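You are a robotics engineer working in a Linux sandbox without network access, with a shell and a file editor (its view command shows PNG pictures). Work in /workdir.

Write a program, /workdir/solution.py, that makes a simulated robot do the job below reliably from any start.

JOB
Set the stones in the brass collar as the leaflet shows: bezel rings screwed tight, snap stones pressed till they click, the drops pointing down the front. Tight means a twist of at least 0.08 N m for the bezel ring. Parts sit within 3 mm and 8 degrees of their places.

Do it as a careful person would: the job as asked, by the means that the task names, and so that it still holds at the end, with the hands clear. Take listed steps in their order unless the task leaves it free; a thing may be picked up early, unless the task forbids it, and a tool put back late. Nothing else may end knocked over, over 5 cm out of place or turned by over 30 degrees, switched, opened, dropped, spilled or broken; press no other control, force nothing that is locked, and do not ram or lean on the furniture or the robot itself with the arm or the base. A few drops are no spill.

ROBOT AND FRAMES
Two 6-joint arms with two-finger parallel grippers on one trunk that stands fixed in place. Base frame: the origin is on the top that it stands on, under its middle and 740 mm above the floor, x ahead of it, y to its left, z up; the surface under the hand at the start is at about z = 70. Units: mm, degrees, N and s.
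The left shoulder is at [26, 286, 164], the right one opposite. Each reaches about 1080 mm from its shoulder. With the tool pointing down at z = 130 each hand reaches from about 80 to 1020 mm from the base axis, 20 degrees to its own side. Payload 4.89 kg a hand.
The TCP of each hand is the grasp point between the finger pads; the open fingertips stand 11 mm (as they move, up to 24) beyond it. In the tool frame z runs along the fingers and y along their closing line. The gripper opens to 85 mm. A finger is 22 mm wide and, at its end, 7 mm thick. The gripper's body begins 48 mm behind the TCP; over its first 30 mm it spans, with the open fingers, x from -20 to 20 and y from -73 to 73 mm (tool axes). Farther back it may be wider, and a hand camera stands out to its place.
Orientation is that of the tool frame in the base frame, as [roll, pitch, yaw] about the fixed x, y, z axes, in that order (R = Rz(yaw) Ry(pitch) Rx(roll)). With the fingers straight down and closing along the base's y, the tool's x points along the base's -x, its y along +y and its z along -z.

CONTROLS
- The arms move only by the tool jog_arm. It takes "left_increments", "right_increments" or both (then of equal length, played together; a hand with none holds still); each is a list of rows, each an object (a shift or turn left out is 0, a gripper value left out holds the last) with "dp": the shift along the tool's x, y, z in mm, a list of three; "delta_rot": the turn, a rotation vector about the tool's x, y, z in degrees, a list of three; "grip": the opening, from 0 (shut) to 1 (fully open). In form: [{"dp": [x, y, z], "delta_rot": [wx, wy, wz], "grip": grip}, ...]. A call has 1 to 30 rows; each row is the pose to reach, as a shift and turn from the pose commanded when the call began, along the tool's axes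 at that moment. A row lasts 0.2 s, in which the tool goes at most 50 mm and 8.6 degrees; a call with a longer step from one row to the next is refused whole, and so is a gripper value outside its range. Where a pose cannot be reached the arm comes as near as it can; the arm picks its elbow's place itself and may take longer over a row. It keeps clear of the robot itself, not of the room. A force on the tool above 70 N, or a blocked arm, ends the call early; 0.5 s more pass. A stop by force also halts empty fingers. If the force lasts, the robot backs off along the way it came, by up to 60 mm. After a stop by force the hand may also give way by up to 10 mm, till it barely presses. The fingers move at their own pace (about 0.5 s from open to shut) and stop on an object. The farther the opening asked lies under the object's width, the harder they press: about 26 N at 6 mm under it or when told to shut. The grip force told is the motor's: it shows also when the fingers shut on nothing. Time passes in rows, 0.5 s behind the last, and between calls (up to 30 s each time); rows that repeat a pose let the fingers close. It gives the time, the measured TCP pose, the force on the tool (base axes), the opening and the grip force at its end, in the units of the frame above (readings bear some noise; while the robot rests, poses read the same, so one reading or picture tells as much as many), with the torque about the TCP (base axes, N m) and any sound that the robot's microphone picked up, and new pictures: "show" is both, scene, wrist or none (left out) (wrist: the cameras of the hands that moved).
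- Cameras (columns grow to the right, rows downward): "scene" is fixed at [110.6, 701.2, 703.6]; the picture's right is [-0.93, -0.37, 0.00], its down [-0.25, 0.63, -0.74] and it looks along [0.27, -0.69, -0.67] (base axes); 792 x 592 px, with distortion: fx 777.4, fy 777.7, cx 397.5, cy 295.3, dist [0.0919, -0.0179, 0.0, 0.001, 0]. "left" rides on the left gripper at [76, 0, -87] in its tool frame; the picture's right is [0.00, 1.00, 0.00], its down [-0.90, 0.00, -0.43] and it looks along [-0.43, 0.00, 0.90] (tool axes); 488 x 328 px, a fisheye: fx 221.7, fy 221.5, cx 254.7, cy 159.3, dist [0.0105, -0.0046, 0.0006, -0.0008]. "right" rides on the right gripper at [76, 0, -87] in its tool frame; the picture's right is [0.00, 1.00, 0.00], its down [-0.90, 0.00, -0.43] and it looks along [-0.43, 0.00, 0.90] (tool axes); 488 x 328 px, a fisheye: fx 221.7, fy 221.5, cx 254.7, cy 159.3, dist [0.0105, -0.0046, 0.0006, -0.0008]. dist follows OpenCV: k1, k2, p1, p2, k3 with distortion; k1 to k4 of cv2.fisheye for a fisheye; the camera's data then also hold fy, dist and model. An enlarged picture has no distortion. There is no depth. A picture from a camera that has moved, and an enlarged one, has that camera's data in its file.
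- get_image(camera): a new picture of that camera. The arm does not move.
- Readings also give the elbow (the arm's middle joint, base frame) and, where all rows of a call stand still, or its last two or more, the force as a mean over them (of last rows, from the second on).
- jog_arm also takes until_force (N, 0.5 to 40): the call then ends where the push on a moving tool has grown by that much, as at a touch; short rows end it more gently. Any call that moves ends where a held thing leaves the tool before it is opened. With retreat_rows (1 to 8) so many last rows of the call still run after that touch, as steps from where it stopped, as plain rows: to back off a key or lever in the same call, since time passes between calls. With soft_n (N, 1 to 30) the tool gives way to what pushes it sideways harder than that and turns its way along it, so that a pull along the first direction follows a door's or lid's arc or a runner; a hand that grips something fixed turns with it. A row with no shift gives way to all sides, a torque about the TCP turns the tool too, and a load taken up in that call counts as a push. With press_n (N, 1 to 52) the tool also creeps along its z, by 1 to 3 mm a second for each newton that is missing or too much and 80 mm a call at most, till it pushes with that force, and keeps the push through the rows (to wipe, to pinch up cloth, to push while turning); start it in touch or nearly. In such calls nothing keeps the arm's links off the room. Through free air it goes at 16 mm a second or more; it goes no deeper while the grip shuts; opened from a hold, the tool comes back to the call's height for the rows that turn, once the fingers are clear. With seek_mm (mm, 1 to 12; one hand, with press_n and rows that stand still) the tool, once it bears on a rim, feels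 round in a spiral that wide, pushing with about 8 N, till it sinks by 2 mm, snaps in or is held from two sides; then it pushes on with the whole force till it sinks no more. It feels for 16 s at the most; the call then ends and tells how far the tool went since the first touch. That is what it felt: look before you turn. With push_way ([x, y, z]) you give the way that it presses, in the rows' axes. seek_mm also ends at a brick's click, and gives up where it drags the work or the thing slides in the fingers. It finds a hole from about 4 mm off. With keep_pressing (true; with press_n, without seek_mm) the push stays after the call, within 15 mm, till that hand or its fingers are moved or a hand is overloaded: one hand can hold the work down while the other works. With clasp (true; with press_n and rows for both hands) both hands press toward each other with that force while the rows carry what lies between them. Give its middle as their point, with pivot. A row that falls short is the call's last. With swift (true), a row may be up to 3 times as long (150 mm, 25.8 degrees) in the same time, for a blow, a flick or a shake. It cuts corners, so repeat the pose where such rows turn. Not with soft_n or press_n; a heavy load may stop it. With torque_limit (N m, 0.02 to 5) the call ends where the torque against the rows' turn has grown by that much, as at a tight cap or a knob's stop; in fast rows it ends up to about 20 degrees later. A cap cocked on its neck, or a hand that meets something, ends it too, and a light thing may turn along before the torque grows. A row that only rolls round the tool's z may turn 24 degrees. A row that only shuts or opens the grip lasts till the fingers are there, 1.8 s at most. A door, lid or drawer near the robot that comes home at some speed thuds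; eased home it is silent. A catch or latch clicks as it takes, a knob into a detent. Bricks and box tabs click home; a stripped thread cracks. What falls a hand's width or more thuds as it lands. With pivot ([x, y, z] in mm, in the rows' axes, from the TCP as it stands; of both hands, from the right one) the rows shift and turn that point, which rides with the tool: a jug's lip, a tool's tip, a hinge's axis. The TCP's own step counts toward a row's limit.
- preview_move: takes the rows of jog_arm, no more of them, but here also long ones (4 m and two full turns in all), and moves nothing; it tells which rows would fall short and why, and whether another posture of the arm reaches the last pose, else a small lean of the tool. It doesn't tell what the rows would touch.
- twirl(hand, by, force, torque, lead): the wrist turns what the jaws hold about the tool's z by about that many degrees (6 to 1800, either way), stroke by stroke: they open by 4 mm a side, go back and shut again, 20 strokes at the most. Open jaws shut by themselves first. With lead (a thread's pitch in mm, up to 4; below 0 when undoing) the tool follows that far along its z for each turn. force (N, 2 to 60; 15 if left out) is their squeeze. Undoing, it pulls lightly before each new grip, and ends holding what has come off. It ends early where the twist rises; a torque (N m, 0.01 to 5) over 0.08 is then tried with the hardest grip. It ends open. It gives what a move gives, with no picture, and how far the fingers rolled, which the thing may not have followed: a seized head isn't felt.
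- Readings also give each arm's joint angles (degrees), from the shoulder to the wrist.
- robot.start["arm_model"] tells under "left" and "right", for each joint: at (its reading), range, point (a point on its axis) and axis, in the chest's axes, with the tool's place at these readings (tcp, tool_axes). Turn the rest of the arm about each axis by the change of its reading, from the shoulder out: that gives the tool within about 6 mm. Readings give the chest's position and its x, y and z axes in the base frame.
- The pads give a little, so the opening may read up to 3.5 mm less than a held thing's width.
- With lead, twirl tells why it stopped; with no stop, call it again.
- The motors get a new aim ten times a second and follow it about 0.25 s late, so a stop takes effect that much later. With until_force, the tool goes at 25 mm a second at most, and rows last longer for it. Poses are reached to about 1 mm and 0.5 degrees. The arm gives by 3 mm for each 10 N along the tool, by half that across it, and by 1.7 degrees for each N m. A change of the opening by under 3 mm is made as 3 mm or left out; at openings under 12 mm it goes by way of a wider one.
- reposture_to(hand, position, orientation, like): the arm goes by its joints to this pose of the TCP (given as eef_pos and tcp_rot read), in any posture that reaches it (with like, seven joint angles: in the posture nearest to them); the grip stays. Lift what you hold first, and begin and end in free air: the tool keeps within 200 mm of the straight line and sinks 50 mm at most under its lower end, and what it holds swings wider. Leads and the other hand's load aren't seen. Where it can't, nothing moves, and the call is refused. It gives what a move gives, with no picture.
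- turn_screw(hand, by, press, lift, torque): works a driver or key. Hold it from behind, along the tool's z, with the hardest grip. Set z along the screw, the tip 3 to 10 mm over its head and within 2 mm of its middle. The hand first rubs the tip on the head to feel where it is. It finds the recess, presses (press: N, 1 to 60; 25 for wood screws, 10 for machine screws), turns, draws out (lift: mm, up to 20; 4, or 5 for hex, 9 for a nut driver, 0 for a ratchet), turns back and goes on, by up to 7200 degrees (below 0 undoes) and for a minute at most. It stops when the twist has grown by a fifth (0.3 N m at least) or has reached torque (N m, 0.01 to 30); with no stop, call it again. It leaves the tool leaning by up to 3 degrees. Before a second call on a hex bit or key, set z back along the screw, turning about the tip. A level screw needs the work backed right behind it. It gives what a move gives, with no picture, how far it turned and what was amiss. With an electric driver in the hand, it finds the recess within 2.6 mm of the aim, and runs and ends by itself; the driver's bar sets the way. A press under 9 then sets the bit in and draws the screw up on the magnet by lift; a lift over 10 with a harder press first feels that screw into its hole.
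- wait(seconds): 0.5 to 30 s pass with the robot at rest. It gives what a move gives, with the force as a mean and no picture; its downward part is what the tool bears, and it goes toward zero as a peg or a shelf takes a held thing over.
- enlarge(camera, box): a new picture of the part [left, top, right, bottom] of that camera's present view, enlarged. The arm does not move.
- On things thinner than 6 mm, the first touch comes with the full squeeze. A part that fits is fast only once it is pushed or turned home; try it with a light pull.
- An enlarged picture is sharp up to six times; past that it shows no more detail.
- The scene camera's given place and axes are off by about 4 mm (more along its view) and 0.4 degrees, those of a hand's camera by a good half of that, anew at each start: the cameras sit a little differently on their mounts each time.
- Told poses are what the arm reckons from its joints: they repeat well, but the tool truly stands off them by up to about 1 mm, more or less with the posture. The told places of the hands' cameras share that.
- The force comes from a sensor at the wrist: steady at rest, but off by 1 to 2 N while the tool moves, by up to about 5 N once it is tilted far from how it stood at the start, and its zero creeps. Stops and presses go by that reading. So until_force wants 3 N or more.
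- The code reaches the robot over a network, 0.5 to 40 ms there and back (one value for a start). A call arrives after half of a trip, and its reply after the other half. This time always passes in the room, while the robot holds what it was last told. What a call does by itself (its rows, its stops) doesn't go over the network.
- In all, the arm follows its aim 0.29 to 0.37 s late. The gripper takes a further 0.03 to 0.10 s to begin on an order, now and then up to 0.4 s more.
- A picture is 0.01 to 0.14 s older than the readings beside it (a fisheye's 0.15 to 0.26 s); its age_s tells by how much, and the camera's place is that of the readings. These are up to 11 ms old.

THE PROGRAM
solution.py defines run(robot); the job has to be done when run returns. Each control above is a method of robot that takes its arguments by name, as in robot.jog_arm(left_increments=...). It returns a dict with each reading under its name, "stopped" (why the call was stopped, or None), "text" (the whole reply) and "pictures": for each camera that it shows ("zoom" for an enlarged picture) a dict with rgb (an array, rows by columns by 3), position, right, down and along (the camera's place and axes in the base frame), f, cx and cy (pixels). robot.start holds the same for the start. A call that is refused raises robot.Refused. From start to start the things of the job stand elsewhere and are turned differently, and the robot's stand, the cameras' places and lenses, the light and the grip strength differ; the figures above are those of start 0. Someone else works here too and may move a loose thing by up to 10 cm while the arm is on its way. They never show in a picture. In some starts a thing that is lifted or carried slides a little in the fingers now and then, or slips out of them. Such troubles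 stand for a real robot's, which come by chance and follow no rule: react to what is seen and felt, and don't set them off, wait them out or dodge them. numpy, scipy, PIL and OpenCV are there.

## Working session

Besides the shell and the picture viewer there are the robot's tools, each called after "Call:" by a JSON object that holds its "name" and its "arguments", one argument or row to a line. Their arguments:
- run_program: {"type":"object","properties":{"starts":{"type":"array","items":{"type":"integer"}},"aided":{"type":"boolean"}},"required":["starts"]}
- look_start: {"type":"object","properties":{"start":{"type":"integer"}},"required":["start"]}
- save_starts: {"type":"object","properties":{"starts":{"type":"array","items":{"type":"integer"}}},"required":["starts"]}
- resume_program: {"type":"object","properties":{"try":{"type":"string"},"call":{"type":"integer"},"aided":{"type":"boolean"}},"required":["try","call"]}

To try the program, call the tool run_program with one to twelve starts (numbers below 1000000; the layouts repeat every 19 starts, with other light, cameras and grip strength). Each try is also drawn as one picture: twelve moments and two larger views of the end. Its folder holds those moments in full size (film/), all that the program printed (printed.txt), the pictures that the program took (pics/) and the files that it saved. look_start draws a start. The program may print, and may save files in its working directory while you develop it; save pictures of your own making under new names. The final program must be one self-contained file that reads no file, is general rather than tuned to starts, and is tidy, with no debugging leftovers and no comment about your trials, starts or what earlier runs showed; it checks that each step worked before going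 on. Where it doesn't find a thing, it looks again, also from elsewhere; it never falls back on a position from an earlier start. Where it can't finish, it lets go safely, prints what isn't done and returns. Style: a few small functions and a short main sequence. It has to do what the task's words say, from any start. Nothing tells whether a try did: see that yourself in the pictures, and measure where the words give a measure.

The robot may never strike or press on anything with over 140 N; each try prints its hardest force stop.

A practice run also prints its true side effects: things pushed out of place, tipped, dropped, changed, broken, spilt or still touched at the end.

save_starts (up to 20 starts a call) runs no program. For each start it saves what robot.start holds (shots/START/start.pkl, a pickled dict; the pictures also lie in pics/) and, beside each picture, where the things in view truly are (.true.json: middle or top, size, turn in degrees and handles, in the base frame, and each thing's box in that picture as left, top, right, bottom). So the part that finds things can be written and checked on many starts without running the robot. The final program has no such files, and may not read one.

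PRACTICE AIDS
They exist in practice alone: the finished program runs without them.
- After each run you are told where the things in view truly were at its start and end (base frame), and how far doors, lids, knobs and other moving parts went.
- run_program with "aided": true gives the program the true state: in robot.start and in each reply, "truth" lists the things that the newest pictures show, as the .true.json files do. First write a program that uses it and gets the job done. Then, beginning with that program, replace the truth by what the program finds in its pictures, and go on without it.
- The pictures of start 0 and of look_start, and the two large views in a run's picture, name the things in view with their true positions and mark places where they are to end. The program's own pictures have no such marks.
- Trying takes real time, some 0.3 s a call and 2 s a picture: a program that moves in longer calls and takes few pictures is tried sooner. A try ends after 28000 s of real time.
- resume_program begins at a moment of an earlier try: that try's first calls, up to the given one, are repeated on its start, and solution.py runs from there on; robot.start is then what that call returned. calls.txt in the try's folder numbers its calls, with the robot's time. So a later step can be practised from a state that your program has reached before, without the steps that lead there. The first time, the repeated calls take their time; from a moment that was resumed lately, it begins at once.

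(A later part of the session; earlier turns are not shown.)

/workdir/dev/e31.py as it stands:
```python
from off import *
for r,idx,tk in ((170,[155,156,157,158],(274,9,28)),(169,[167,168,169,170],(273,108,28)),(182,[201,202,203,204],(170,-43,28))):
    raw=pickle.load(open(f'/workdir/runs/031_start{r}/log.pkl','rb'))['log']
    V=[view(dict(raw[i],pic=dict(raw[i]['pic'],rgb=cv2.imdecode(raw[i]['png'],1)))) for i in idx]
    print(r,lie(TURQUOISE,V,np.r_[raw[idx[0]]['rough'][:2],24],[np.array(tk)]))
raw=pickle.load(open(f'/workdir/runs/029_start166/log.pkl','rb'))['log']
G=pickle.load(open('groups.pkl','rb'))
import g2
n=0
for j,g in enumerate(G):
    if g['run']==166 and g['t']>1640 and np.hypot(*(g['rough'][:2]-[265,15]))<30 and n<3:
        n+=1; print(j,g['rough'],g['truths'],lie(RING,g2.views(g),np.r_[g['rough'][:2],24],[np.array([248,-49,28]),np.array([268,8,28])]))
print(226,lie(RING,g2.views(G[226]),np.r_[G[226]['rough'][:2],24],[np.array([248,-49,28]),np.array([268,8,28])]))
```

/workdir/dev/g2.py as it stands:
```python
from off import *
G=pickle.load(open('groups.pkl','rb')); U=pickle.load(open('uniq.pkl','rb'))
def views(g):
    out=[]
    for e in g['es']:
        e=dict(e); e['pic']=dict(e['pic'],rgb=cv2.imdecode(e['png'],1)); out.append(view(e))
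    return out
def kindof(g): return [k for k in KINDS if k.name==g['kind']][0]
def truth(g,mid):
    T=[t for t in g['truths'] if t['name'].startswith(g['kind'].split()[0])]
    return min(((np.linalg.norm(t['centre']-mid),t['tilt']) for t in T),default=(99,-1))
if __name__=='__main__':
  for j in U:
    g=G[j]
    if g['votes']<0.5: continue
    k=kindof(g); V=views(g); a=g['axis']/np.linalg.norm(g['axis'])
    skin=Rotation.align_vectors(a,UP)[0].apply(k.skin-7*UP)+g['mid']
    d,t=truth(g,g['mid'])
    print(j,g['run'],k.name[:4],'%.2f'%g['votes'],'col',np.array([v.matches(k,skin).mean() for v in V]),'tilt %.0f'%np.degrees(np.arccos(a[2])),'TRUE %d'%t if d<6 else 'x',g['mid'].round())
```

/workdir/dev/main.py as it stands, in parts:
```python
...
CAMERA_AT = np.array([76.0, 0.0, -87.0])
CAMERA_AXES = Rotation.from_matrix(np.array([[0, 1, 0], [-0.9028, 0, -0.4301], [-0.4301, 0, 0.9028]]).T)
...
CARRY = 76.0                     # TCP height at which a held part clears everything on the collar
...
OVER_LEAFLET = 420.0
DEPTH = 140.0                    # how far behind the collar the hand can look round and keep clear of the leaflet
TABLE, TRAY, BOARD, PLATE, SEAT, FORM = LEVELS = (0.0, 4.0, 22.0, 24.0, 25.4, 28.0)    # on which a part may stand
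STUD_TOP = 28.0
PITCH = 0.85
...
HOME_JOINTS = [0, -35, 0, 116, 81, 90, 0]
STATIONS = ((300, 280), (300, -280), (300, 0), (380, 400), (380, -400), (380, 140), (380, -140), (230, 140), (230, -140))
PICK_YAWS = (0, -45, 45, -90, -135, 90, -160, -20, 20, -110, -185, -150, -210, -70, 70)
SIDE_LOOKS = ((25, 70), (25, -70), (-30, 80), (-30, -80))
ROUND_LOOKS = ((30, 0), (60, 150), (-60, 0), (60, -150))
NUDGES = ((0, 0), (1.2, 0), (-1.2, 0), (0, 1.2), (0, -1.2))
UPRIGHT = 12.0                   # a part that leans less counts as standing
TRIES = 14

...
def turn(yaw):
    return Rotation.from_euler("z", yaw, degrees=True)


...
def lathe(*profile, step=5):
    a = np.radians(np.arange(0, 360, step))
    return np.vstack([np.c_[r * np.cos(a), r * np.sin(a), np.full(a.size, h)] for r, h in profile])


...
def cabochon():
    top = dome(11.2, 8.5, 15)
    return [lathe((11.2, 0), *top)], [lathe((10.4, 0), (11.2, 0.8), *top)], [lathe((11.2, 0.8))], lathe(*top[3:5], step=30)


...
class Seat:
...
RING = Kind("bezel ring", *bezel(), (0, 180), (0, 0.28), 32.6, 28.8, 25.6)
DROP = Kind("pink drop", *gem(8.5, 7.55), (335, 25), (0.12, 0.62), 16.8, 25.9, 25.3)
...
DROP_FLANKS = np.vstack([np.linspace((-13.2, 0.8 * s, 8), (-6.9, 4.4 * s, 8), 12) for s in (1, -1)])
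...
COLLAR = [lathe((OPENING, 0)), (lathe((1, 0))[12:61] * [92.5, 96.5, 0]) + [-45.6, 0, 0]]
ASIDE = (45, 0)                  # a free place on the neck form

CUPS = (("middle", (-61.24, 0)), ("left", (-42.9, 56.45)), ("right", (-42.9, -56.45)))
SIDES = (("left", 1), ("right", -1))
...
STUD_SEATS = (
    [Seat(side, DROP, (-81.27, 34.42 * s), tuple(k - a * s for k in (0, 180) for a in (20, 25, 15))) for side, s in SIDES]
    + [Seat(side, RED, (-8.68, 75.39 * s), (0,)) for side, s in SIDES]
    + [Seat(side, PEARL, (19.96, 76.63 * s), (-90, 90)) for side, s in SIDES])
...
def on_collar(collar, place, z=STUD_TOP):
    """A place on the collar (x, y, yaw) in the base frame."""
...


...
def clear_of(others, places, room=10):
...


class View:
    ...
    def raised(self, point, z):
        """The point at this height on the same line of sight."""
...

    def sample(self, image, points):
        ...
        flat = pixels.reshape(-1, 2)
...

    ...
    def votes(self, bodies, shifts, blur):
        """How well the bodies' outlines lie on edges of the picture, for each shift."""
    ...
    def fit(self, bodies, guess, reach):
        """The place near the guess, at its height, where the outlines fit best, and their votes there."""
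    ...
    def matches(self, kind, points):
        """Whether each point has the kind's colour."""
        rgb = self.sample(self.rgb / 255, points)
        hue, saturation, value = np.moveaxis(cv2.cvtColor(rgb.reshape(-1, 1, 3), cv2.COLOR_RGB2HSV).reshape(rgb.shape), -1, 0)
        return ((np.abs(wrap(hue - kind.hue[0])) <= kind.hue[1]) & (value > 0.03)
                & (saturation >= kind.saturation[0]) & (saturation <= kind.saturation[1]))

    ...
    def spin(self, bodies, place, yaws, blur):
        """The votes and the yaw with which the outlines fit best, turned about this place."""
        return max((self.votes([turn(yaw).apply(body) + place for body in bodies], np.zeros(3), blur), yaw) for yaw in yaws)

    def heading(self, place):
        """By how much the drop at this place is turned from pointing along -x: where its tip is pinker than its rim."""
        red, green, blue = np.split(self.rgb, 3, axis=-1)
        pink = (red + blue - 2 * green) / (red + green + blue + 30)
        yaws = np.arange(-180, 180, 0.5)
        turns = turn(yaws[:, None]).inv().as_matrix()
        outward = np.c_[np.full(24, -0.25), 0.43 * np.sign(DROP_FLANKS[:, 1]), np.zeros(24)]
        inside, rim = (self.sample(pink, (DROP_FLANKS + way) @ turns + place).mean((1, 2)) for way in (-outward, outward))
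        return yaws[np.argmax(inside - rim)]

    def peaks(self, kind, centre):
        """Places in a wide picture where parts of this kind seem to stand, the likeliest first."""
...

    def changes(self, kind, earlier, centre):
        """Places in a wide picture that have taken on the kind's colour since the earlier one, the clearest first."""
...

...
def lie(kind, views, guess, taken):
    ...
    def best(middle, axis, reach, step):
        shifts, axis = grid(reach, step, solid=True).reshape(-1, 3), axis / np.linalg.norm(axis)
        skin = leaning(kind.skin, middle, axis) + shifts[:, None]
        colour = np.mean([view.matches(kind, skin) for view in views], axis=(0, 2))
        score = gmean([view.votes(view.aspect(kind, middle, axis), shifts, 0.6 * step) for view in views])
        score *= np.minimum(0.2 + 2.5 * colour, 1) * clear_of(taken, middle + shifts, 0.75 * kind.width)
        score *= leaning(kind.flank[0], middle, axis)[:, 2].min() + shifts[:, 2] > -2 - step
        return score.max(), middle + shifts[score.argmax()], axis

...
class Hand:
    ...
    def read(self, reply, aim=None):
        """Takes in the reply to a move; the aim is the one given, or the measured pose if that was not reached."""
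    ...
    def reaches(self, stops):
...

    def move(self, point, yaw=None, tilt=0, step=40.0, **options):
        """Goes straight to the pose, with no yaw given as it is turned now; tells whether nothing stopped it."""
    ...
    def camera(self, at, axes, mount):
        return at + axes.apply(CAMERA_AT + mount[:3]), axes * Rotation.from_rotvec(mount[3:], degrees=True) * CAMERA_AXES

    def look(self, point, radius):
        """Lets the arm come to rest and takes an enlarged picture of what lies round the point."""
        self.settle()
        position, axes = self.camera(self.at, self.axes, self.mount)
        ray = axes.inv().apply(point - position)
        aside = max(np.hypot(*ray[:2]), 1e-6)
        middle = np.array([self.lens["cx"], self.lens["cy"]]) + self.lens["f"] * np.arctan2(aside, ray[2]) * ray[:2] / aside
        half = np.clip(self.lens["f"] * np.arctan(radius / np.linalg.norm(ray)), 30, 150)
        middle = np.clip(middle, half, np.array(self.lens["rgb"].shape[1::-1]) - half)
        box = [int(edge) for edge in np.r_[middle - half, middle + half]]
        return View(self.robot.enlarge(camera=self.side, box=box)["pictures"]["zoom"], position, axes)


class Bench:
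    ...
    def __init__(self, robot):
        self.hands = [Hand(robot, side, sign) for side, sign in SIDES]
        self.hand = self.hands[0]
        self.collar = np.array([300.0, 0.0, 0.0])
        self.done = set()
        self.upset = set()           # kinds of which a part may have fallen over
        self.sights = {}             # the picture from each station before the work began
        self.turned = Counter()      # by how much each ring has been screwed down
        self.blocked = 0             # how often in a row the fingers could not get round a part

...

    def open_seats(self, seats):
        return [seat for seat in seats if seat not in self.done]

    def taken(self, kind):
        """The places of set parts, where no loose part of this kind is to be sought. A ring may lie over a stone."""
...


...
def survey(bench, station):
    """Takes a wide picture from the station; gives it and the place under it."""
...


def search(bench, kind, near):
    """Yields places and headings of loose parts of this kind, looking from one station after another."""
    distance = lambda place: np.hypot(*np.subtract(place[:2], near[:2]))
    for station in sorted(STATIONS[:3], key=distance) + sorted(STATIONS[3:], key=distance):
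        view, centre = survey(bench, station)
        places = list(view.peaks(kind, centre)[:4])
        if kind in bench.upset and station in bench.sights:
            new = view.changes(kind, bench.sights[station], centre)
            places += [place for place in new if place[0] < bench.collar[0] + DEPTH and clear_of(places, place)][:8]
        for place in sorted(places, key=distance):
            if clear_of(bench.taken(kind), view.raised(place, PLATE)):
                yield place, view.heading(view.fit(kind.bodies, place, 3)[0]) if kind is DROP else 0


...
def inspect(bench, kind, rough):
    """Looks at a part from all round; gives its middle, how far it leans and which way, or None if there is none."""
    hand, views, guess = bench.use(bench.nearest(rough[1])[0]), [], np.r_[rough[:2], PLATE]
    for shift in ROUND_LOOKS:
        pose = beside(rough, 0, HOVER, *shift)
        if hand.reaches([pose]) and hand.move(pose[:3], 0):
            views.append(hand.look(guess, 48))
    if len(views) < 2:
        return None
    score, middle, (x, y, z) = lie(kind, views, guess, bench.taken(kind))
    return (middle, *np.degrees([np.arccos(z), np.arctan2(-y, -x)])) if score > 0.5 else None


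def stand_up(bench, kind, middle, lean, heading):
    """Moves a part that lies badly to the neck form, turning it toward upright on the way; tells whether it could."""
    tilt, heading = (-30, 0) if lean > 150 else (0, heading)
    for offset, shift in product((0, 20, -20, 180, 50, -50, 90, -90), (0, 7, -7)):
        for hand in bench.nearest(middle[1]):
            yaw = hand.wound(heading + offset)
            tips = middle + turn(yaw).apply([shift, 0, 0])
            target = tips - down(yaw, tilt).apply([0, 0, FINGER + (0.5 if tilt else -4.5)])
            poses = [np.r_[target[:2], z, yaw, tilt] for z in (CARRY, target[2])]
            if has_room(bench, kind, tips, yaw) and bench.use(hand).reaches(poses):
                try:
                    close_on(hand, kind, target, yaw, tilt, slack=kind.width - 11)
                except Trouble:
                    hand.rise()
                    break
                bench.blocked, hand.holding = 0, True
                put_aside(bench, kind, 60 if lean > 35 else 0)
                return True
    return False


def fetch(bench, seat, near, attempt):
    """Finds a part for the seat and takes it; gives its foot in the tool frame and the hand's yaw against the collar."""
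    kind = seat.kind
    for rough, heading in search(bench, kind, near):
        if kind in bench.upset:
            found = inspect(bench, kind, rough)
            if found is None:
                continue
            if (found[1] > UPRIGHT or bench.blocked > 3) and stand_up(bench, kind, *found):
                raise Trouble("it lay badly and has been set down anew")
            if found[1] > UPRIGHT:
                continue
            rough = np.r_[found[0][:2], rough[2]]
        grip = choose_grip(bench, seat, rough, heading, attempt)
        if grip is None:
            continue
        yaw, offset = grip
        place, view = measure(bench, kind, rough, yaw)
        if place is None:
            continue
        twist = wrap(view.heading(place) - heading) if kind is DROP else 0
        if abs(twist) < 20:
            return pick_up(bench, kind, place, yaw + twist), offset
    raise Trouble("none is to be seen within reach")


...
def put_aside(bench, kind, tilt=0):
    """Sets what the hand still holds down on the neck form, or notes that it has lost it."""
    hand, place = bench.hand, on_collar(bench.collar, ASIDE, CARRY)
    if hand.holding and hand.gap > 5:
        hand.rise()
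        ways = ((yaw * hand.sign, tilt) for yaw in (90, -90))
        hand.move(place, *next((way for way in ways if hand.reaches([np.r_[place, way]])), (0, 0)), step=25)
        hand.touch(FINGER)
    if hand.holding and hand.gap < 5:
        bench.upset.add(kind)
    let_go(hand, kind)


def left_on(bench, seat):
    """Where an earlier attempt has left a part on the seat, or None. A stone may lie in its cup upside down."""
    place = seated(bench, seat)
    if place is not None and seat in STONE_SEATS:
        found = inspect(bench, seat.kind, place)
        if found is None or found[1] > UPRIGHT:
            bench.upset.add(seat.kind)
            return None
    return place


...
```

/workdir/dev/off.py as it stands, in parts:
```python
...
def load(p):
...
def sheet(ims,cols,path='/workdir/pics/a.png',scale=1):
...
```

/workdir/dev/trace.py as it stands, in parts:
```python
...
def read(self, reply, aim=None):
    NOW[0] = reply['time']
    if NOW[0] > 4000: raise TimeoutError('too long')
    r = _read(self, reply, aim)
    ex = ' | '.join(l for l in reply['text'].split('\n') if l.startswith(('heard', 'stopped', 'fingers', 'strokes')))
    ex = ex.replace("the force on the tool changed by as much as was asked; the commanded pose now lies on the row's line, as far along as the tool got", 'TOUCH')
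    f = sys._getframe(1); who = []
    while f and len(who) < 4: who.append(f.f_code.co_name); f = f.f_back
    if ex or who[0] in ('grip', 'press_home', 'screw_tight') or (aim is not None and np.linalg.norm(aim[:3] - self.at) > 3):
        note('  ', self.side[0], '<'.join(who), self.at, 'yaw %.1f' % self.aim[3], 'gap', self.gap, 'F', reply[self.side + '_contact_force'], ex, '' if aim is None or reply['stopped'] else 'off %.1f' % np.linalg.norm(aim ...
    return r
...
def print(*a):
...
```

```bash
cd /workdir/dev && python3 - <<'E'
s=open('main.py').read()
def rep(a,b):
    global s
    assert s.count(a)==1,(a,s.count(a))
    s=s.replace(a,b)
rep('''DEPTH = 140.0                    # how far behind the collar the hand can look round and keep clear of the leaflet
TABLE, TRAY, BOARD, PLATE, SEAT, FORM = LEVELS = (0.0, 4.0, 22.0, 24.0, 25.4, 28.0)    # on which a part may stand
''','''DEPTH = 220.0                    # how far behind the collar the hand can hover and keep clear of the leaflet
TRAY, PLATE, FORM = 4.0, 24.0, 28.0             # heights of a tray's floor, of the collar and of the neck form
LEVELS = (0.0, TRAY, 22.0, PLATE, 25.4, FORM)   # on which a part may stand: also the table, the board and a seat
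''')
rep('''STATIONS = ((300, 280), (300, -280), (300, 0), (380, 400), (380, -400), (380, 140), (380, -140), (230, 140), (230, -140))
''','''STATIONS = ((300, 280), (300, -280), (300, 0),
            (380, 400), (380, -400), (380, 140), (380, -140), (230, 140), (230, -140))
''')
rep('''    return [lathe((11.2, 0), *top)], [lathe((10.4, 0), (11.2, 0.8), *top)], [lathe((11.2, 0.8))], lathe(*top[3:5], step=30)
''','''    return ([lathe((11.2, 0), *top)], [lathe((10.4, 0), (11.2, 0.8), *top)],
            [lathe((11.2, 0.8))], lathe(*top[3:5], step=30))
''')
rep('''ASIDE = (45, 0)                  # a free place on the neck form
''','''ASIDE, RING_ASIDE = (6, 0), (50, 0)             # free places on the neck form
''')
rep('''    [Seat(side, DROP, (-81.27, 34.42 * s), tuple(k - a * s for k in (0, 180) for a in (20, 25, 15))) for side, s in SIDES]
''','''    [Seat(side, DROP, (-81.27, 34.42 * s), tuple(-s * a for a in (20, 25, 15, 200, 205, 195))) for side, s in SIDES]
''')
rep('''        rgb = self.sample(self.rgb / 255, points)
        hue, saturation, value = np.moveaxis(cv2.cvtColor(rgb.reshape(-1, 1, 3), cv2.COLOR_RGB2HSV).reshape(rgb.shape), -1, 0)
''','''        rgb = self.sample(self.rgb / 255, points)
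        hsv = cv2.cvtColor(rgb.reshape(-1, 1, 3), cv2.COLOR_RGB2HSV).reshape(rgb.shape)
        hue, saturation, value = np.moveaxis(hsv, -1, 0)
''')
rep('''        return max((self.votes([turn(yaw).apply(body) + place for body in bodies], np.zeros(3), blur), yaw) for yaw in yaws)
''','''        turned = lambda yaw: [turn(yaw).apply(body) + place for body in bodies]
        return max((self.votes(turned(yaw), np.zeros(3), blur), yaw) for yaw in yaws)
''')
rep('''        inside, rim = (self.sample(pink, (DROP_FLANKS + way) @ turns + place).mean((1, 2)) for way in (-outward, outward))
        return yaws[np.argmax(inside - rim)]
''','''        pinkness = lambda points: self.sample(pink, points @ turns + place).mean((1, 2))
        return yaws[np.argmax(pinkness(DROP_FLANKS - outward) - pinkness(DROP_FLANKS + outward))]
''')
rep("clear_of(taken, middle + shifts, 0.75 * kind.width)","clear_of(taken, middle + shifts, 14)")
rep('''        return at + axes.apply(CAMERA_AT + mount[:3]), axes * Rotation.from_rotvec(mount[3:], degrees=True) * CAMERA_AXES
''','''        skew = Rotation.from_rotvec(mount[3:], degrees=True)
        return at + axes.apply(CAMERA_AT + mount[:3]), axes * skew * CAMERA_AXES
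''')
rep('''        middle = np.array([self.lens["cx"], self.lens["cy"]]) + self.lens["f"] * np.arctan2(aside, ray[2]) * ray[:2] / aside
''','''        middle = [self.lens["cx"], self.lens["cy"]] + self.lens["f"] * np.arctan2(aside, ray[2]) * ray[:2] / aside
''')
rep('''        self.sights = {}             # the picture from each station before the work began
''','''        self.sights = {}             # the last picture from each station while all was in order
''')
rep('''    def open_seats(self, seats):
''','''    def before_leaflet(self, place, margin=0):
        return place[0] + margin < self.collar[0] + DEPTH

    def open_seats(self, seats):
''')
rep('''def search(bench, kind, near):
    """Yields places and headings of loose parts of this kind, looking from one station after another."""
    distance = lambda place: np.hypot(*np.subtract(place[:2], near[:2]))
    for station in sorted(STATIONS[:3], key=distance) + sorted(STATIONS[3:], key=distance):
        view, centre = survey(bench, station)
        places = list(view.peaks(kind, centre)[:4])
        if kind in bench.upset and station in bench.sights:
            new = view.changes(kind, bench.sights[station], centre)
            places += [place for place in new if place[0] < bench.collar[0] + DEPTH and clear_of(places, place)][:8]
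        for place in sorted(places, key=distance):
            if clear_of(bench.taken(kind), view.raised(place, PLATE)):
                yield place, view.heading(view.fit(kind.bodies, place, 3)[0]) if kind is DROP else 0
''','''def search(bench, kind, near, attempt):
    """Yields places and headings of loose parts of this kind, looking from one station after another."""
    distance = lambda place: np.hypot(*np.subtract(place[:2], near[:2]))
    for station in sorted(STATIONS[:3], key=distance) + sorted(STATIONS[3:], key=distance):
        view, centre = survey(bench, station)
        places = sorted(view.peaks(kind, centre)[:4], key=distance)
        if kind in bench.upset and station in bench.sights:
            new = view.changes(kind, bench.sights[station], centre)
            places += [place for place in new if bench.before_leaflet(place, 70) and clear_of(places, place)][:8]
        elif kind not in bench.upset and attempt == 0:
            bench.sights[station] = view
        for place in places:
            if bench.before_leaflet(place, 30) and clear_of(bench.taken(kind), view.raised(place, PLATE)):
                yield place, view.heading(view.fit(kind.bodies, place, 3)[0]) if kind is DROP else 0
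''')
rep("search(bench, kind, near):\n        if kind in","search(bench, kind, near, attempt):\n        if kind in")
rep("        if hand.reaches([pose]) and hand.move(pose[:3], 0):","        if bench.before_leaflet(pose) and hand.reaches([pose]) and hand.move(pose[:3], 0):")
rep('''    """Finds a part for the seat and takes it; gives its foot in the tool frame and the hand's yaw against the collar."""''',
    '''    """Finds and takes a part for the seat; gives its foot in the tool frame and the hand's yaw against the collar."""''')
rep("on_collar(bench.collar, ASIDE, CARRY)","on_collar(bench.collar, RING_ASIDE if kind is RING else ASIDE, CARRY)")
rep('''        if found is None or found[1] > UPRIGHT:
            bench.upset''','''        if found is None or found[1] > TOPPLED:
            bench.upset''')
rep('''UPRIGHT = 12.0                   # a part that leans less counts as standing
''','''UPRIGHT, TOPPLED = 12.0, 35.0    # a part that leans less can be taken as it is; one that leans more has to be turned
''')
rep("60 if lean > 35 else 0","60 if lean > TOPPLED else 0")
open('main.py','w').write(s)
E
awk 'length>120{print FILENAME": "FNR": "length}' main.py; python3 -c "import main"; python3 e31.py 2>&1 | cut -c1-200
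```

```text
170 (np.float64(0.3819217818030597), array([280.5,  22. ,  11. ]), array([ 0.17, -0.84, -0.51]))
169 (np.float64(0.35481695078157605), array([287. , 107. ,  11.5]), array([ 0.91, -0.04, -0.41]))
182 (np.float64(0.47029351756247695), array([174., -29.,   9.]), array([-0.05,  0.9 , -0.43]))
226 (np.float64(0.3928741021610034), array([266. , -55.5,  44. ]), array([-0.94, -0.14, -0.31]))
```

```bash
cd /workdir && cat > /tmp/cfg.py <<'E'
TILTS, SEED = (0, 0, 0, 30, 50, 70), 3
class Pick:
    def __contains__(self, i): return i in self.seats
DROP_SEATS = Pick()
_prepare = prepare
def prepare(bench):
    r = random.Random(int(bench.hand.robot.start['left_eef_pos'][0] * 10) + SEED)
    DROP_SEATS.seats = [r.randrange(0, 3), r.randrange(3, 6)]
    _prepare(bench)
SEATS = SEATS[:6]
E
sed -i 's/NOW\[0\] > 4000/NOW[0] > 3000/' dev/trace.py
cat dev/main.py dev/trace.py dev/drop.py /tmp/cfg.py > solution.py
```

```text
(no output)
```

Call:
{"name": "run_program", "arguments": {
  "starts": [183,184,185,186,187,188,189,190],
  "aided": true
}}

```text
start 183: the program ran to its end; ended at 934 s after 594 calls; force stops 0; side effects: none; picture: runs/034_start183/film.png
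truly, at the start (base frame, mm): turquoise stone middle [253.0, 198.0, 12.0], turned -80.0 degrees; lapis stone middle [290.0, 306.0, 12.0], turned -80.0 degrees; turquoise stone middle [244.0, 247.0, 12.0], turned -80.0 degrees; bezel ring middle [344.0, 320.0, 11.0], turned -80.0 degrees; bezel ring middle [354.0, 266.0, 11.0], turned -80.0 degrees; bezel ring middle [363.0, 212.0, 11.0], turned -80.0 degrees; pink drop snap stone middle [242.0, -204.0, 10.0], turned -87.0 degrees; pink drop snap stone middle [244.0, -254.0, 10.0], turned -87.0 degrees; red snap stone middle [251.0, -303.0, 10.0], turned -87.0 degrees; red snap stone middle [331.0, -199.0, 10.0], turned -87.0 degrees; pearl snap stone middle [333.0, -249.0, 10.0], turned -87.0 degrees; pearl snap stone middle [336.0, -299.0, 10.0], turned -87.0 degrees; leaflet middle [642.0, 0.0, 203.0], turned -90.0 degrees; leaflet middle [873.0, 0.0, 203.0], turned 90.0 degrees; amethyst stone middle [307.0, 207.0, 12.0], turned -80.0 degrees; stone tray middle [299.0, 257.0, 5.0], turned -80.0 degrees
truly, at the end (base frame, mm): turquoise stone middle [265.0, -54.0, 32.0], turned -98.0 degrees; lapis stone middle [250.0, 3.0, 32.0], turned -77.0 degrees; turquoise stone middle [270.0, 59.0, 32.0], turned -140.0 degrees; bezel ring middle [265.0, -54.0, 31.0], turned -78.0 degrees; bezel ring middle [249.0, 3.0, 31.0], turned -83.0 degrees; bezel ring middle [271.0, 58.0, 31.0], turned -83.0 degrees; pink drop snap stone middle [242.0, -204.0, 10.0], turned -87.0 degrees; pink drop snap stone middle [244.0, -254.0, 10.0], turned -87.0 degrees; red snap stone middle [251.0, -303.0, 10.0], turned -87.0 degrees; red snap stone middle [331.0, -199.0, 10.0], turned -87.0 degrees; pearl snap stone middle [333.0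, -249.0, 10.0], turned -87.0 degrees; pearl snap stone middle [336.0, -299.0, 10.0], turned -87.0 degrees
172 left turquoise stone: DROPPED at [245.26 237.43  82.38] tilt 0
457 left bezel ring: DROPPED at [293.08 140.36  79.3 ] tilt 30
539 left bezel ring: it lay badly and has been set down anew
784 right bezel ring: it lay badly and has been set down anew
sim 932 s, real 957 s, 119 pictures

start 184: the program ran to its end; ended at 1759 s after 1169 calls; force stops 0; side effects: none; picture: runs/034_start184/film.png
truly, at the start (base frame, mm): turquoise stone middle [274.0, 113.0, 12.0], turned -54.0 degrees; lapis stone middle [260.0, 227.0, 12.0], turned -54.0 degrees; turquoise stone middle [245.0, 154.0, 12.0], turned -54.0 degrees; bezel ring middle [302.0, 264.0, 11.0], turned -54.0 degrees; bezel ring middle [335.0, 219.0, 11.0], turned -54.0 degrees; bezel ring middle [367.0, 175.0, 11.0], turned -54.0 degrees; pink drop snap stone middle [364.0, -310.0, 10.0], turned -102.0 degrees; pink drop snap stone middle [354.0, -359.0, 10.0], turned -102.0 degrees; red snap stone middle [347.0, -409.0, 10.0], turned -102.0 degrees; red snap stone middle [451.0, -328.0, 10.0], turned -102.0 degrees; pearl snap stone middle [440.0, -377.0, 10.0], turned -102.0 degrees; pearl snap stone middle [430.0, -426.0, 10.0], turned -102.0 degrees; leaflet middle [637.0, -135.0, 203.0], turned -89.0 degrees; setting tray middle [396.0, -368.0, 5.0], turned -102.0 degrees; amethyst stone middle [319.0, 146.0, 12.0], turned -54.0 degrees; leaflet middle [873.0, -100.0, 203.0], turned 90.0 degrees
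truly, at the end (base frame, mm): turquoise stone middle [263.0, -153.0, 32.0], turned 165.0 degrees; lapis stone middle [249.0, -96.0, 32.0], turned -59.0 degrees; turquoise stone middle [271.0, -40.0, 32.0], turned -59.0 degrees; bezel ring middle [249.0, -95.0, 31.0], turned -59.0 degrees; bezel ring middle [272.0, -40.0, 31.0], turned -59.0 degrees; bezel ring middle [263.0, -153.0, 31.0], turned 130.0 degrees; pink drop snap stone middle [364.0, -310.0, 10.0], turned -102.0 degrees; pink drop snap stone middle [354.0, -359.0, 10.0], turned -102.0 degrees; red snap stone middle [347.0, -409.0, 10.0], turned -102.0 degrees; red snap stone middle [451.0, -328.0, 10.0], turned -102.0 degrees; pearl snap stone middle [440.0, -377.0, 10.0], turned -102.0 degrees; pearl snap stone middle [430.0, -426.0, 10.0], turned -102.0 degrees
228 right turquoise stone: DROPPED at [ 267.79 -104.94   80.2 ] tilt 70
361 right turquoise stone: it lay badly and has been set down anew
432 right turquoise stone: it lay badly and has been set down anew
884 right turquoise stone: none is to be seen within reach
962 right turquoise stone: it lay badly and has been set down anew
1043 right turquoise stone: it lay badly and has been set down anew
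1390 right bezel ring: DROPPED at [320.89  28.9   81.01] tilt 0
1597 right bezel ring: it lay badly and has been set down anew
sim 1758 s, real 1501 s, 167 pictures

start 185: the program ran to its end; ended at 784 s after 524 calls; force stops 0; side effects: none; picture: runs/034_start185/film.png
truly, at the start (base frame, mm): turquoise stone middle [203.0, 213.0, 12.0], turned -107.0 degrees; lapis stone middle [285.0, 292.0, 12.0], turned -107.0 degrees; turquoise stone middle [218.0, 261.0, 12.0], turned -107.0 degrees; bezel ring middle [340.0, 280.0, 11.0], turned -107.0 degrees; bezel ring middle [324.0, 228.0, 11.0], turned -107.0 degrees; bezel ring middle [307.0, 175.0, 11.0], turned -107.0 degrees; pink drop snap stone middle [232.0, -264.0, 10.0], turned -120.0 degrees; pink drop snap stone middle [207.0, -307.0, 10.0], turned -120.0 degrees; red snap stone middle [186.0, -353.0, 10.0], turned -120.0 degrees; red snap stone middle [309.0, -308.0, 10.0], turned -120.0 degrees; pearl snap stone middle [284.0, -351.0, 10.0], turned -120.0 degrees; pearl snap stone middle [259.0, -395.0, 10.0], turned -120.0 degrees; leaflet middle [642.0, -50.0, 203.0], turned -90.0 degrees; setting tray middle [245.0, -329.0, 5.0], turned -120.0 degrees; brass collar middle [310.0, -50.0, 25.0], turned -90.0 degrees; stone tray middle [270.0, 245.0, 5.0], turned -107.0 degrees
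truly, at the end (base frame, mm): turquoise stone middle [266.0, -104.0, 32.0], turned -108.0 degrees; lapis stone middle [250.0, -47.0, 32.0], turned -156.0 degrees; turquoise stone middle [272.0, 9.0, 32.0], turned -109.0 degrees; bezel ring middle [250.0, -47.0, 31.0], turned -108.0 degrees; bezel ring middle [271.0, 9.0, 31.0], turned -68.0 degrees; bezel ring middle [266.0, -104.0, 31.0], turned -108.0 degrees; pink drop snap stone middle [232.0, -264.0, 10.0], turned -120.0 degrees; pink drop snap stone middle [207.0, -307.0, 10.0], turned -120.0 degrees; red snap stone middle [186.0, -353.0, 10.0], turned -120.0 degrees; red snap stone middle [309.0, -308.0, 10.0], turned -120.0 degrees; pearl snap stone middle [284.0, -351.0, 10.0], turned -120.0 degrees; pearl snap stone middle [259.0, -395.0, 10.0], turned -120.0 degrees
137 middle lapis stone: DROPPED at [285.13 286.71  80.84] tilt 30
482 left bezel ring: DROPPED at [285.98  76.84  80.45] tilt 50
sim 784 s, real 818 s, 96 pictures

start 186: the program ran to its end; ended at 1099 s after 719 calls; force stops 0; side effects: none; picture: runs/034_start186/film.png
truly, at the start (base frame, mm): turquoise stone middle [194.0, 123.0, 12.0], turned -63.0 degrees; lapis stone middle [199.0, 237.0, 12.0], turned -63.0 degrees; turquoise stone middle [172.0, 167.0, 12.0], turned -63.0 degrees; bezel ring middle [247.0, 266.0, 11.0], turned -63.0 degrees; bezel ring middle [271.0, 217.0, 11.0], turned -63.0 degrees; bezel ring middle [296.0, 168.0, 11.0], turned -63.0 degrees; pink drop snap stone middle [310.0, -330.0, 10.0], turned -109.0 degrees; pink drop snap stone middle [294.0, -377.0, 10.0], turned -109.0 degrees; red snap stone middle [281.0, -425.0, 10.0], turned -109.0 degrees; red snap stone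 middle [394.0, -358.0, 10.0], turned -109.0 degrees; pearl snap stone middle [378.0, -406.0, 10.0], turned -109.0 degrees; pearl snap stone middle [362.0, -453.0, 10.0], turned -109.0 degrees; leaflet middle [642.0, -100.0, 203.0], turned -90.0 degrees; setting tray middle [336.0, -391.0, 5.0], turned -109.0 degrees; brass collar middle [310.0, -100.0, 25.0], turned -90.0 degrees; amethyst stone middle [244.0, 147.0, 12.0], turned -63.0 degrees
truly, at the end (base frame, mm): turquoise stone middle [273.0, -41.0, 32.0], turned -64.0 degrees; lapis stone middle [250.0, -96.0, 32.0], turned -74.0 degrees; turquoise stone middle [265.0, -153.0, 32.0], turned 176.0 degrees; bezel ring middle [251.0, -96.0, 31.0], turned 15.0 degrees; bezel ring middle [265.0, -154.0, 31.0], turned -67.0 degrees; bezel ring middle [273.0, -41.0, 31.0], turned -67.0 degrees; pink drop snap stone middle [310.0, -330.0, 10.0], turned -109.0 degrees; pink drop snap stone middle [294.0, -377.0, 10.0], turned -109.0 degrees; red snap stone middle [281.0, -425.0, 10.0], turned -109.0 degrees; red snap stone middle [394.0, -358.0, 10.0], turned -109.0 degrees; pearl snap stone middle [378.0, -406.0, 10.0], turned -109.0 degrees; pearl snap stone middle [362.0, -453.0, 10.0], turned -109.0 degrees
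205 left turquoise stone: DROPPED at [184.02 140.82  72.88] tilt 0
431 middle bezel ring: DROPPED at [247.61  40.1   77.76] tilt 50
sim 1099 s, real 1173 s, 142 pictures

start 187: the program ran to its end; ended at 983 s after 645 calls; force stops 0; side effects: none; picture: runs/034_start187/film.png
truly, at the start (base frame, mm): turquoise stone middle [128.0, 121.0, 12.0], turned -76.0 degrees; lapis stone middle [157.0, 231.0, 12.0], turned -76.0 degrees; turquoise stone middle [116.0, 169.0, 12.0], turned -76.0 degrees; bezel ring middle [211.0, 249.0, 11.0], turned -76.0 degrees; bezel ring middle [224.0, 196.0, 11.0], turned -76.0 degrees; bezel ring middle [237.0, 143.0, 11.0], turned -76.0 degrees; pink drop snap stone middle [218.0, -264.0, 10.0], turned -80.0 degrees; pink drop snap stone middle [227.0, -314.0, 10.0], turned -80.0 degrees; red snap stone middle [240.0, -362.0, 10.0], turned -80.0 degrees; red snap stone middle [306.0, -249.0, 10.0], turned -80.0 degrees; pearl snap stone middle [315.0, -298.0, 10.0], turned -80.0 degrees; pearl snap stone middle [324.0, -347.0, 10.0], turned -80.0 degrees; leaflet middle [633.0, -84.0, 203.0], turned -90.0 degrees; setting tray middle [270.0, -306.0, 5.0], turned -80.0 degrees; brass collar middle [310.0, -50.0, 25.0], turned -90.0 degrees; leaflet middle [873.0, -50.0, 203.0], turned 90.0 degrees
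truly, at the end (base frame, mm): turquoise stone middle [266.0, -105.0, 32.0], turned -76.0 degrees; lapis stone middle [251.0, -47.0, 32.0], turned 144.0 degrees; turquoise stone middle [272.0, 8.0, 32.0], turned -77.0 degrees; bezel ring middle [251.0, -47.0, 31.0], turned -79.0 degrees; bezel ring middle [272.0, 8.0, 31.0], turned 12.0 degrees; bezel ring middle [266.0, -105.0, 31.0], turned -165.0 degrees; pink drop snap stone middle [218.0, -264.0, 10.0], turned -80.0 degrees; pink drop snap stone middle [227.0, -314.0, 10.0], turned -80.0 degrees; red snap stone middle [240.0, -362.0, 10.0], turned -80.0 degrees; red snap stone middle [306.0, -249.0, 10.0], turned -80.0 degrees; pearl snap stone middle [315.0, -298.0, 10.0], turned -80.0 degrees; pearl snap stone middle [324.0, -347.0, 10.0], turned -80.0 degrees
138 middle lapis stone: DROPPED at [170.52 190.57  80.77] tilt 70
217 middle lapis stone: it lay badly and has been set down anew
298 middle lapis stone: it lay badly and has been set down anew
645 left bezel ring: it has slid in the fingers
826 right bezel ring: DROPPED at [255.34 -13.73  80.6 ] tilt 30
sim 983 s, real 962 s, 113 pictures

start 188: the program ran to its end; ended at 923 s after 662 calls; force stops 0; side effects: none; picture: runs/034_start188/film.png
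truly, at the start (base frame, mm): turquoise stone middle [192.0, 260.0, 12.0], turned -99.0 degrees; lapis stone middle [261.0, 351.0, 12.0], turned -99.0 degrees; turquoise stone middle [199.0, 309.0, 12.0], turned -99.0 degrees; bezel ring middle [317.0, 347.0, 11.0], turned -99.0 degrees; bezel ring middle [309.0, 293.0, 11.0], turned -99.0 degrees; bezel ring middle [301.0, 239.0, 11.0], turned -99.0 degrees; pink drop snap stone middle [157.0, -143.0, 10.0], turned -115.0 degrees; red snap stone middle [238.0, -180.0, 10.0], turned -115.0 degrees; pearl snap stone middle [217.0, -226.0, 10.0], turned -115.0 degrees; pearl snap stone middle [196.0, -271.0, 10.0], turned -115.0 degrees; leaflet middle [638.0, 59.0, 203.0], turned -91.0 degrees; leaflet middle [873.0, 50.0, 203.0], turned 90.0 degrees; brass collar middle [310.0, 50.0, 25.0], turned -90.0 degrees
truly, at the end (base frame, mm): turquoise stone middle [268.0, -6.0, 32.0], turned -31.0 degrees; lapis stone middle [249.0, 51.0, 32.0], turned -97.0 degrees; turquoise stone middle [268.0, 107.0, 32.0], turned -92.0 degrees; bezel ring middle [268.0, -6.0, 31.0], turned 14.0 degrees; bezel ring middle [249.0, 51.0, 31.0], turned -97.0 degrees; bezel ring middle [268.0, 107.0, 31.0], turned -96.0 degrees; pink drop snap stone middle [157.0, -143.0, 10.0], turned -115.0 degrees; red snap stone middle [238.0, -180.0, 10.0], turned -115.0 degrees; pearl snap stone middle [217.0, -226.0, 10.0], turned -115.0 degrees; pearl snap stone middle [196.0, -271.0, 10.0], turned -115.0 degrees
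267 right turquoise stone: DROPPED at [224.55 141.73  73.14] tilt 0
322 right turquoise stone: stopped in row 8 (left hand): the force on the 
700 right bezel ring: DROPPED at [267.9  174.65  78.99] tilt 70
776 right bezel ring: it lay badly and has been set down anew
sim 923 s, real 893 s, 113 pictures

start 189: the program ran to its end; ended at 910 s after 587 calls; force stops 0; side effects: none; picture: runs/034_start189/film.png
truly, at the start (base frame, mm): turquoise stone middle [348.0, 153.0, 12.0], turned -81.0 degrees; lapis stone middle [386.0, 260.0, 12.0], turned -81.0 degrees; turquoise stone middle [340.0, 202.0, 12.0], turned -81.0 degrees; bezel ring middle [440.0, 275.0, 11.0], turned -81.0 degrees; bezel ring middle [449.0, 220.0, 11.0], turned -81.0 degrees; bezel ring middle [458.0, 166.0, 11.0], turned -81.0 degrees; pink drop snap stone middle [203.0, -295.0, 10.0], turned -77.0 degrees; pink drop snap stone middle [214.0, -343.0, 10.0], turned -77.0 degrees; red snap stone middle [229.0, -391.0, 10.0], turned -77.0 degrees; red snap stone middle [290.0, -275.0, 10.0], turned -77.0 degrees; pearl snap stone middle [301.0, -324.0, 10.0], turned -77.0 degrees; pearl snap stone middle [312.0, -372.0, 10.0], turned -77.0 degrees; leaflet middle [642.0, -50.0, 203.0], turned -90.0 degrees; amethyst stone middle [402.0, 162.0, 12.0], turned -81.0 degrees; stone tray middle [394.0, 211.0, 5.0], turned -81.0 degrees; leaflet middle [873.0, -50.0, 203.0], turned 90.0 degrees
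truly, at the end (base frame, mm): turquoise stone middle [265.0, -104.0, 32.0], turned -87.0 degrees; lapis stone middle [250.0, -47.0, 32.0], turned -172.0 degrees; turquoise stone middle [271.0, 8.0, 32.0], turned -77.0 degrees; bezel ring middle [250.0, -47.0, 31.0], turned -18.0 degrees; bezel ring middle [265.0, -104.0, 31.0], turned -76.0 degrees; bezel ring middle [271.0, 9.0, 31.0], turned -81.0 degrees; pink drop snap stone middle [203.0, -295.0, 10.0], turned -77.0 degrees; pink drop snap stone middle [214.0, -343.0, 10.0], turned -77.0 degrees; red snap stone middle [229.0, -391.0, 10.0], turned -77.0 degrees; red snap stone middle [290.0, -275.0, 10.0], turned -77.0 degrees; pearl snap stone middle [301.0, -324.0, 10.0], turned -77.0 degrees; pearl snap stone middle [312.0, -372.0, 10.0], turned -77.0 degrees
129 middle lapis stone: DROPPED at [253.59 -38.74  82.58] tilt 0
193 middle lapis stone: it lay badly and has been set down anew
418 middle bezel ring: DROPPED at [393.83 196.72  72.21] tilt 0
472 middle bezel ring: stopped in row 12 (left hand): the force on the too
sim 910 s, real 947 s, 118 pictures

start 190: the program ran to its end; ended at 803 s after 511 calls; force stops 0; side effects: none; picture: runs/034_start190/film.png
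truly, at the start (base frame, mm): turquoise stone middle [271.0, 192.0, 12.0], turned -109.0 degrees; lapis stone middle [356.0, 268.0, 12.0], turned -109.0 degrees; turquoise stone middle [287.0, 239.0, 12.0], turned -109.0 degrees; bezel ring middle [410.0, 254.0, 11.0], turned -109.0 degrees; bezel ring middle [392.0, 202.0, 11.0], turned -109.0 degrees; bezel ring middle [374.0, 150.0, 11.0], turned -109.0 degrees; pink drop snap stone middle [205.0, -303.0, 10.0], turned -77.0 degrees; pink drop snap stone middle [216.0, -352.0, 10.0], turned -77.0 degrees; red snap stone middle [231.0, -400.0, 10.0], turned -77.0 degrees; red snap stone middle [291.0, -283.0, 10.0], turned -77.0 degrees; pearl snap stone middle [302.0, -332.0, 10.0], turned -77.0 degrees; pearl snap stone middle [314.0, -381.0, 10.0], turned -77.0 degrees; leaflet middle [638.0, -45.0, 203.0], turned -89.0 degrees; amethyst stone middle [323.0, 173.0, 12.0], turned -109.0 degrees; stone tray middle [339.0, 221.0, 5.0], turned -109.0 degrees; leaflet middle [873.0, -50.0, 203.0], turned 90.0 degrees
truly, at the end (base frame, mm): turquoise stone middle [265.0, -106.0, 32.0], turned -48.0 degrees; lapis stone middle [248.0, -49.0, 32.0], turned -112.0 degrees; turquoise stone middle [267.0, 7.0, 32.0], turned -107.0 degrees; bezel ring middle [248.0, -49.0, 31.0], turned -109.0 degrees; bezel ring middle [267.0, 7.0, 31.0], turned -109.0 degrees; bezel ring middle [265.0, -106.0, 31.0], turned 21.0 degrees; pink drop snap stone middle [205.0, -303.0, 10.0], turned -77.0 degrees; red snap stone middle [231.0, -400.0, 10.0], turned -77.0 degrees; red snap stone middle [291.0, -283.0, 10.0], turned -77.0 degrees; pearl snap stone middle [302.0, -332.0, 10.0], turned -77.0 degrees; pearl snap stone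 middle [314.0, -381.0, 10.0], turned -77.0 degrees
224 right turquoise stone: DROPPED at [267.21 -87.55  83.58] tilt 0
291 right turquoise stone: it lay badly and has been set down anew
653 right bezel ring: DROPPED at [318.4   17.38  77.24] tilt 0
sim 803 s, real 797 s, 99 pictures
```

```bash
cd /workdir && cp dev/main.py dev/main_v7.py; for r in 173 176; do echo == $r; cat runs/033_start$r/printed.txt | head -14 | cut -c1-120; n=$(grep -n "drop: DROPPED" runs/033_start$r/trace.txt | tail -1 | cut -d: -f1); sed -n "$n,\$p" runs/033_start$r/trace.txt | grep -E "peaks|changes|lie |TRUTH|PRINT|measure |choose|DONE|stand_up" | head -42 | cut -c1-230; done
```

```text
== 173
139 middle lapis stone: DROPPED at [238.08 253.23  80.27] tilt 30
186 middle lapis stone: stopped in row 12 (left hand): the force on the to
229 middle lapis stone: stopped in row 12 (left hand): the force on the to
636 right bezel ring: the fingers did not close on it
676 right bezel ring: DROPPED at [261.85  11.22  83.51] tilt 0
791 right bezel ring: it lay badly and has been set down anew
869 right bezel ring: it lay badly and has been set down anew
1090 left pink drop: DROPPED at [ 205.91 -289.17   82.42] tilt 30
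1177 left pink drop: it does not lie on its seat
1371 right pink drop: none is to be seen within reach
1436 right pink drop: none is to be seen within reach
1500 right pink drop: none is to be seen within reach
1563 right pink drop: none is to be seen within reach
1625 right pink drop: none is to be seen within reach
1089.9 PRINT left pink drop: DROPPED at [ 205.91 -289.17   82.42] tilt 30
1106.0    peaks #140 pink drop [([202.0, -250.0], 0.94, 0.88)]
1106.0    changes #140 #13 []
1116.4 lie ('pink drop', [141, 142, 143], 'votes 0.86', array([ 201. , -250.5,   11.5]), array([0.09, 0.02, 1.  ]), 'tilt 5')
1116.4    TRUTH [ 202. -250.    4.] [('pink drop snap stone', [198.0, -251.0, 10.0], 0)]
1141.8 choose_grip ('left', (np.float64(-20.5), np.int64(-25)))
1149.2    part #144 measure pink drop [ 202.48 -251.72    0.  ] d [ 1.48 -1.22] votes 0.97 col 1.00 head 4.5 
1149.2    part #145 measure pink drop [ 203.8  -250.28    0.  ] d [1.32 1.44] votes 0.64 col 1.00 head 7.0 
1149.2    part #144 measure pink drop [ 201.81 -250.05    4.  ] d [0.81 0.45] votes 1.07 col 1.00 head 4.5 
1149.2    part #145 measure pink drop [ 201.75 -249.97    4.  ] d [-0.06  0.08] votes 0.69 col 1.00 head 3.5 
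1149.2    part #144 measure pink drop [ 199.06 -241.91   22.  ] d [-1.94  8.59] votes 0.79 col 1.00 head -1.5 
1149.2    part #145 measure pink drop [ 192.47 -247.15   22.  ] d [-6.6  -5.24] votes 0.55 col 1.00 head 12.5 
1149.2    part #144 measure pink drop [ 198.66 -241.54   24.  ] d [-2.34  8.96] votes 0.75 col 0.88 head 10.5 
1149.2    part #145 measure pink drop [ 191.5 -245.9   24. ] d [-7.16 -4.36] votes 0.51 col 1.00 head 17.0 
1149.2    part #144 measure pink drop [ 198.48 -240.24   25.4 ] d [-2.52 10.26] votes 0.72 col 1.00 head -2.0 
1149.2    part #145 measure pink drop [ 190.78 -245.62   25.4 ] d [-7.7  -5.38] votes 0.49 col 1.00 head 20.5 
1149.2    part #144 measure pink drop [ 198.08 -239.12   28.  ] d [-2.92 11.38] votes 0.68 col 0.92 head 17.5 
1149.2    part #145 measure pink drop [ 189.6  -244.84   28.  ] d [-8.48 -5.72] votes 0.46 col 1.00 head -3.5 
1149.2 measure [ 201.75 -249.97    4.  ]
1176.7 PRINT left pink drop: it does not lie on its seat
1185.2    peaks #151 pink drop [([232.0, -14.0], 0.69, 1.0)]
1185.2    changes #151 #28 [[230.0, -14.0]]
1206.2 lie ('pink drop', [152, 153, 154, 155], 'votes 0.65', array([230.5, -13. ,  32.5]), array([-0.09, -0.02,  1.  ]), 'tilt 5')
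1206.2    TRUTH [232. -14.   4.] [('pink drop snap stone', [227.0, -13.0, 32.0], 0)]
1206.2 choose_grip ('right', (np.float64(-20.0), np.int64(-15)))
1234.8    part #156 measure pink drop [241.44  -7.38   0.  ] d [10.94  5.62] votes 0.62 col 1.00 head -7.5 
1234.8    part #157 measure pink drop [235.04  -3.46   0.  ] d [-6.4   3.92] votes 0.39 col 0.00 head 52.5 NONE
1234.8    part #156 measure pink drop [239.72  -8.32   4.  ] d [9.22 4.68] votes 0.64 col 1.00 head -7.5 
1234.8    part #157 measure pink drop [233.12  -3.08   4.  ] d [-6.6   5.24] votes 0.38 col 0.00 head -99.0 NONE
1234.8    part #156 measure pink drop [232.26 -12.5   22.  ] d [1.76 0.5 ] votes 0.83 col 1.00 head -9.0 
1234.8    part #157 measure pink drop [232.44 -13.74  22.  ] d [ 0.18 -1.24] votes 0.51 col 1.00 head -4.5 
1234.8    part #156 measure pink drop [231.31 -12.87  24.  ] d [0.81 0.13] votes 0.83 col 1.00 head -8.5 
1234.8    part #157 measure pink drop [231.21 -13.54  24.  ] d [-0.1  -0.68] votes 0.50 col 1.00 head -6.5 
1234.8    part #156 measure pink drop [230.72 -13.22  25.4 ] d [ 0.22 -0.22] votes 0.84 col 1.00 head -8.0 
1234.8    part #157 measure pink drop [230.19 -13.3   25.4 ] d [-0.54 -0.08] votes 0.50 col 1.00 head -6.5 
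1234.8    part #156 measure pink drop [229.6  -13.86  28.  ] d [-0.9  -0.86] votes 0.82 col 1.00 head -7.5 
1234.8    part #157 measure pink drop [228.68 -12.79  28.  ] d [-0.92  1.06] votes 0.48 col 1.00 head -7.5 
1234.8 measure [230.19 -13.3   25.4 ]
1269.9 set_part DONE left pink drop
1284.8    peaks #163 pink drop [([232.0, -12.0], 0.68, 1.0)]
1284.8    changes #163 #28 [[231.0, -13.0]]
1295.6    peaks #164 pink drop []
== 176
264 right turquoise stone: DROPPED at [290.05 253.16  79.93] tilt 70
322 right turquoise stone: it lay badly and has been set down anew
660 right bezel ring: DROPPED at [276.93  44.47  80.87] tilt 70
986 right bezel ring: it lay badly and has been set down anew
1053 right bezel ring: it lay badly and has been set down anew
1124 right bezel ring: it lay badly and has been set down anew
1404 right pink drop: DROPPED at [211.88 -30.15  81.51] tilt 70
1509 right pink drop: none is to be seen within reach
1577 right pink drop: none is to be seen within reach
1644 right pink drop: none is to be seen within reach
1713 right pink drop: none is to be seen within reach
1780 right pink drop: none is to be seen within reach
1845 right pink drop: none is to be seen within reach
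1911 right pink drop: none is to be seen within reach
1403.9 PRINT right pink drop: DROPPED at [211.88 -30.15  81.51] tilt 70
1422.1    peaks #165 pink drop [([232.0, 96.0], 0.68, 1.0)]
1422.1    changes #165 #28 [[231.0, 98.0]]
1434.2    peaks #166 pink drop []
1434.2    changes #166 #13 []
1444.0    peaks #167 pink drop [([232.0, 82.0], 0.85, 1.0)]
1444.0    changes #167 #27 [[233.0, 80.0]]
1454.1    peaks #168 pink drop []
1465.0    peaks #169 pink drop [([236.0, 88.0], 0.94, 1.0)]
1476.0    peaks #170 pink drop []
1487.2    peaks #171 pink drop [([228.0, 88.0], 0.94, 1.0)]
1498.2    peaks #172 pink drop []
1509.0    peaks #173 pink drop []
1509.0 PRINT right pink drop: none is to be seen within reach
1522.7    peaks #176 pink drop [([232.0, 82.0], 0.81, 1.0)]
1522.7    changes #176 #27 []
1528.0    peaks #177 pink drop [([232.0, 96.0], 0.65, 1.0)]
1528.0    changes #177 #28 [[231.0, 97.0]]
1539.8    peaks #178 pink drop []
1539.8    changes #178 #13 []
1549.9    peaks #179 pink drop []
1554.3    peaks #180 pink drop [([228.0, 88.0], 0.99, 1.0)]
1558.0    peaks #181 pink drop [([236.0, 88.0], 0.94, 1.0)]
1569.0    peaks #182 pink drop []
1572.6    peaks #183 pink drop []
1577.1    peaks #184 pink drop []
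1577.1 PRINT right pink drop: none is to be seen within reach
1589.2    peaks #187 pink drop []
1589.2    changes #187 #13 []
1600.0    peaks #188 pink drop [([232.0, 94.0], 0.67, 1.0)]
1600.0    changes #188 #28 [[231.0, 97.0]]
1604.3    peaks #189 pink drop [([232.0, 82.0], 0.84, 1.0)]
1604.3    changes #189 #27 [[232.0, 80.0]]
1616.5    peaks #190 pink drop []
1620.7    peaks #191 pink drop []
1624.5    peaks #192 pink drop []
1636.3    peaks #193 pink drop [([228.0, 88.0], 0.94, 1.0)]
1640.0    peaks #194 pink drop [([236.0, 88.0], 0.93, 1.0)]
1644.3    peaks #195 pink drop []
1644.3 PRINT right pink drop: none is to be seen within reach
1655.6    peaks #198 pink drop [([232.0, 82.0], 0.85, 1.0)]
1655.6    changes #198 #27 [[233.0, 80.0]]
```

```bash
cd /workdir/dev && cat > e34.py <<'E'
from off import *
ims=[]
for r,idx in ((173,(13,140)),(176,(28,165))):
    raw=pickle.load(open(f'/workdir/runs/033_start{r}/log.pkl','rb'))['log']
    for i in idx: ims.append(cv2.imdecode(raw[i]['png'],1))
print([i.shape for i in ims])
sheet(ims,2,scale=0.8)
E
python3 e34.py
```

```text
[(488, 488, 3), (488, 488, 3), (488, 488, 3), (488, 488, 3)]
```

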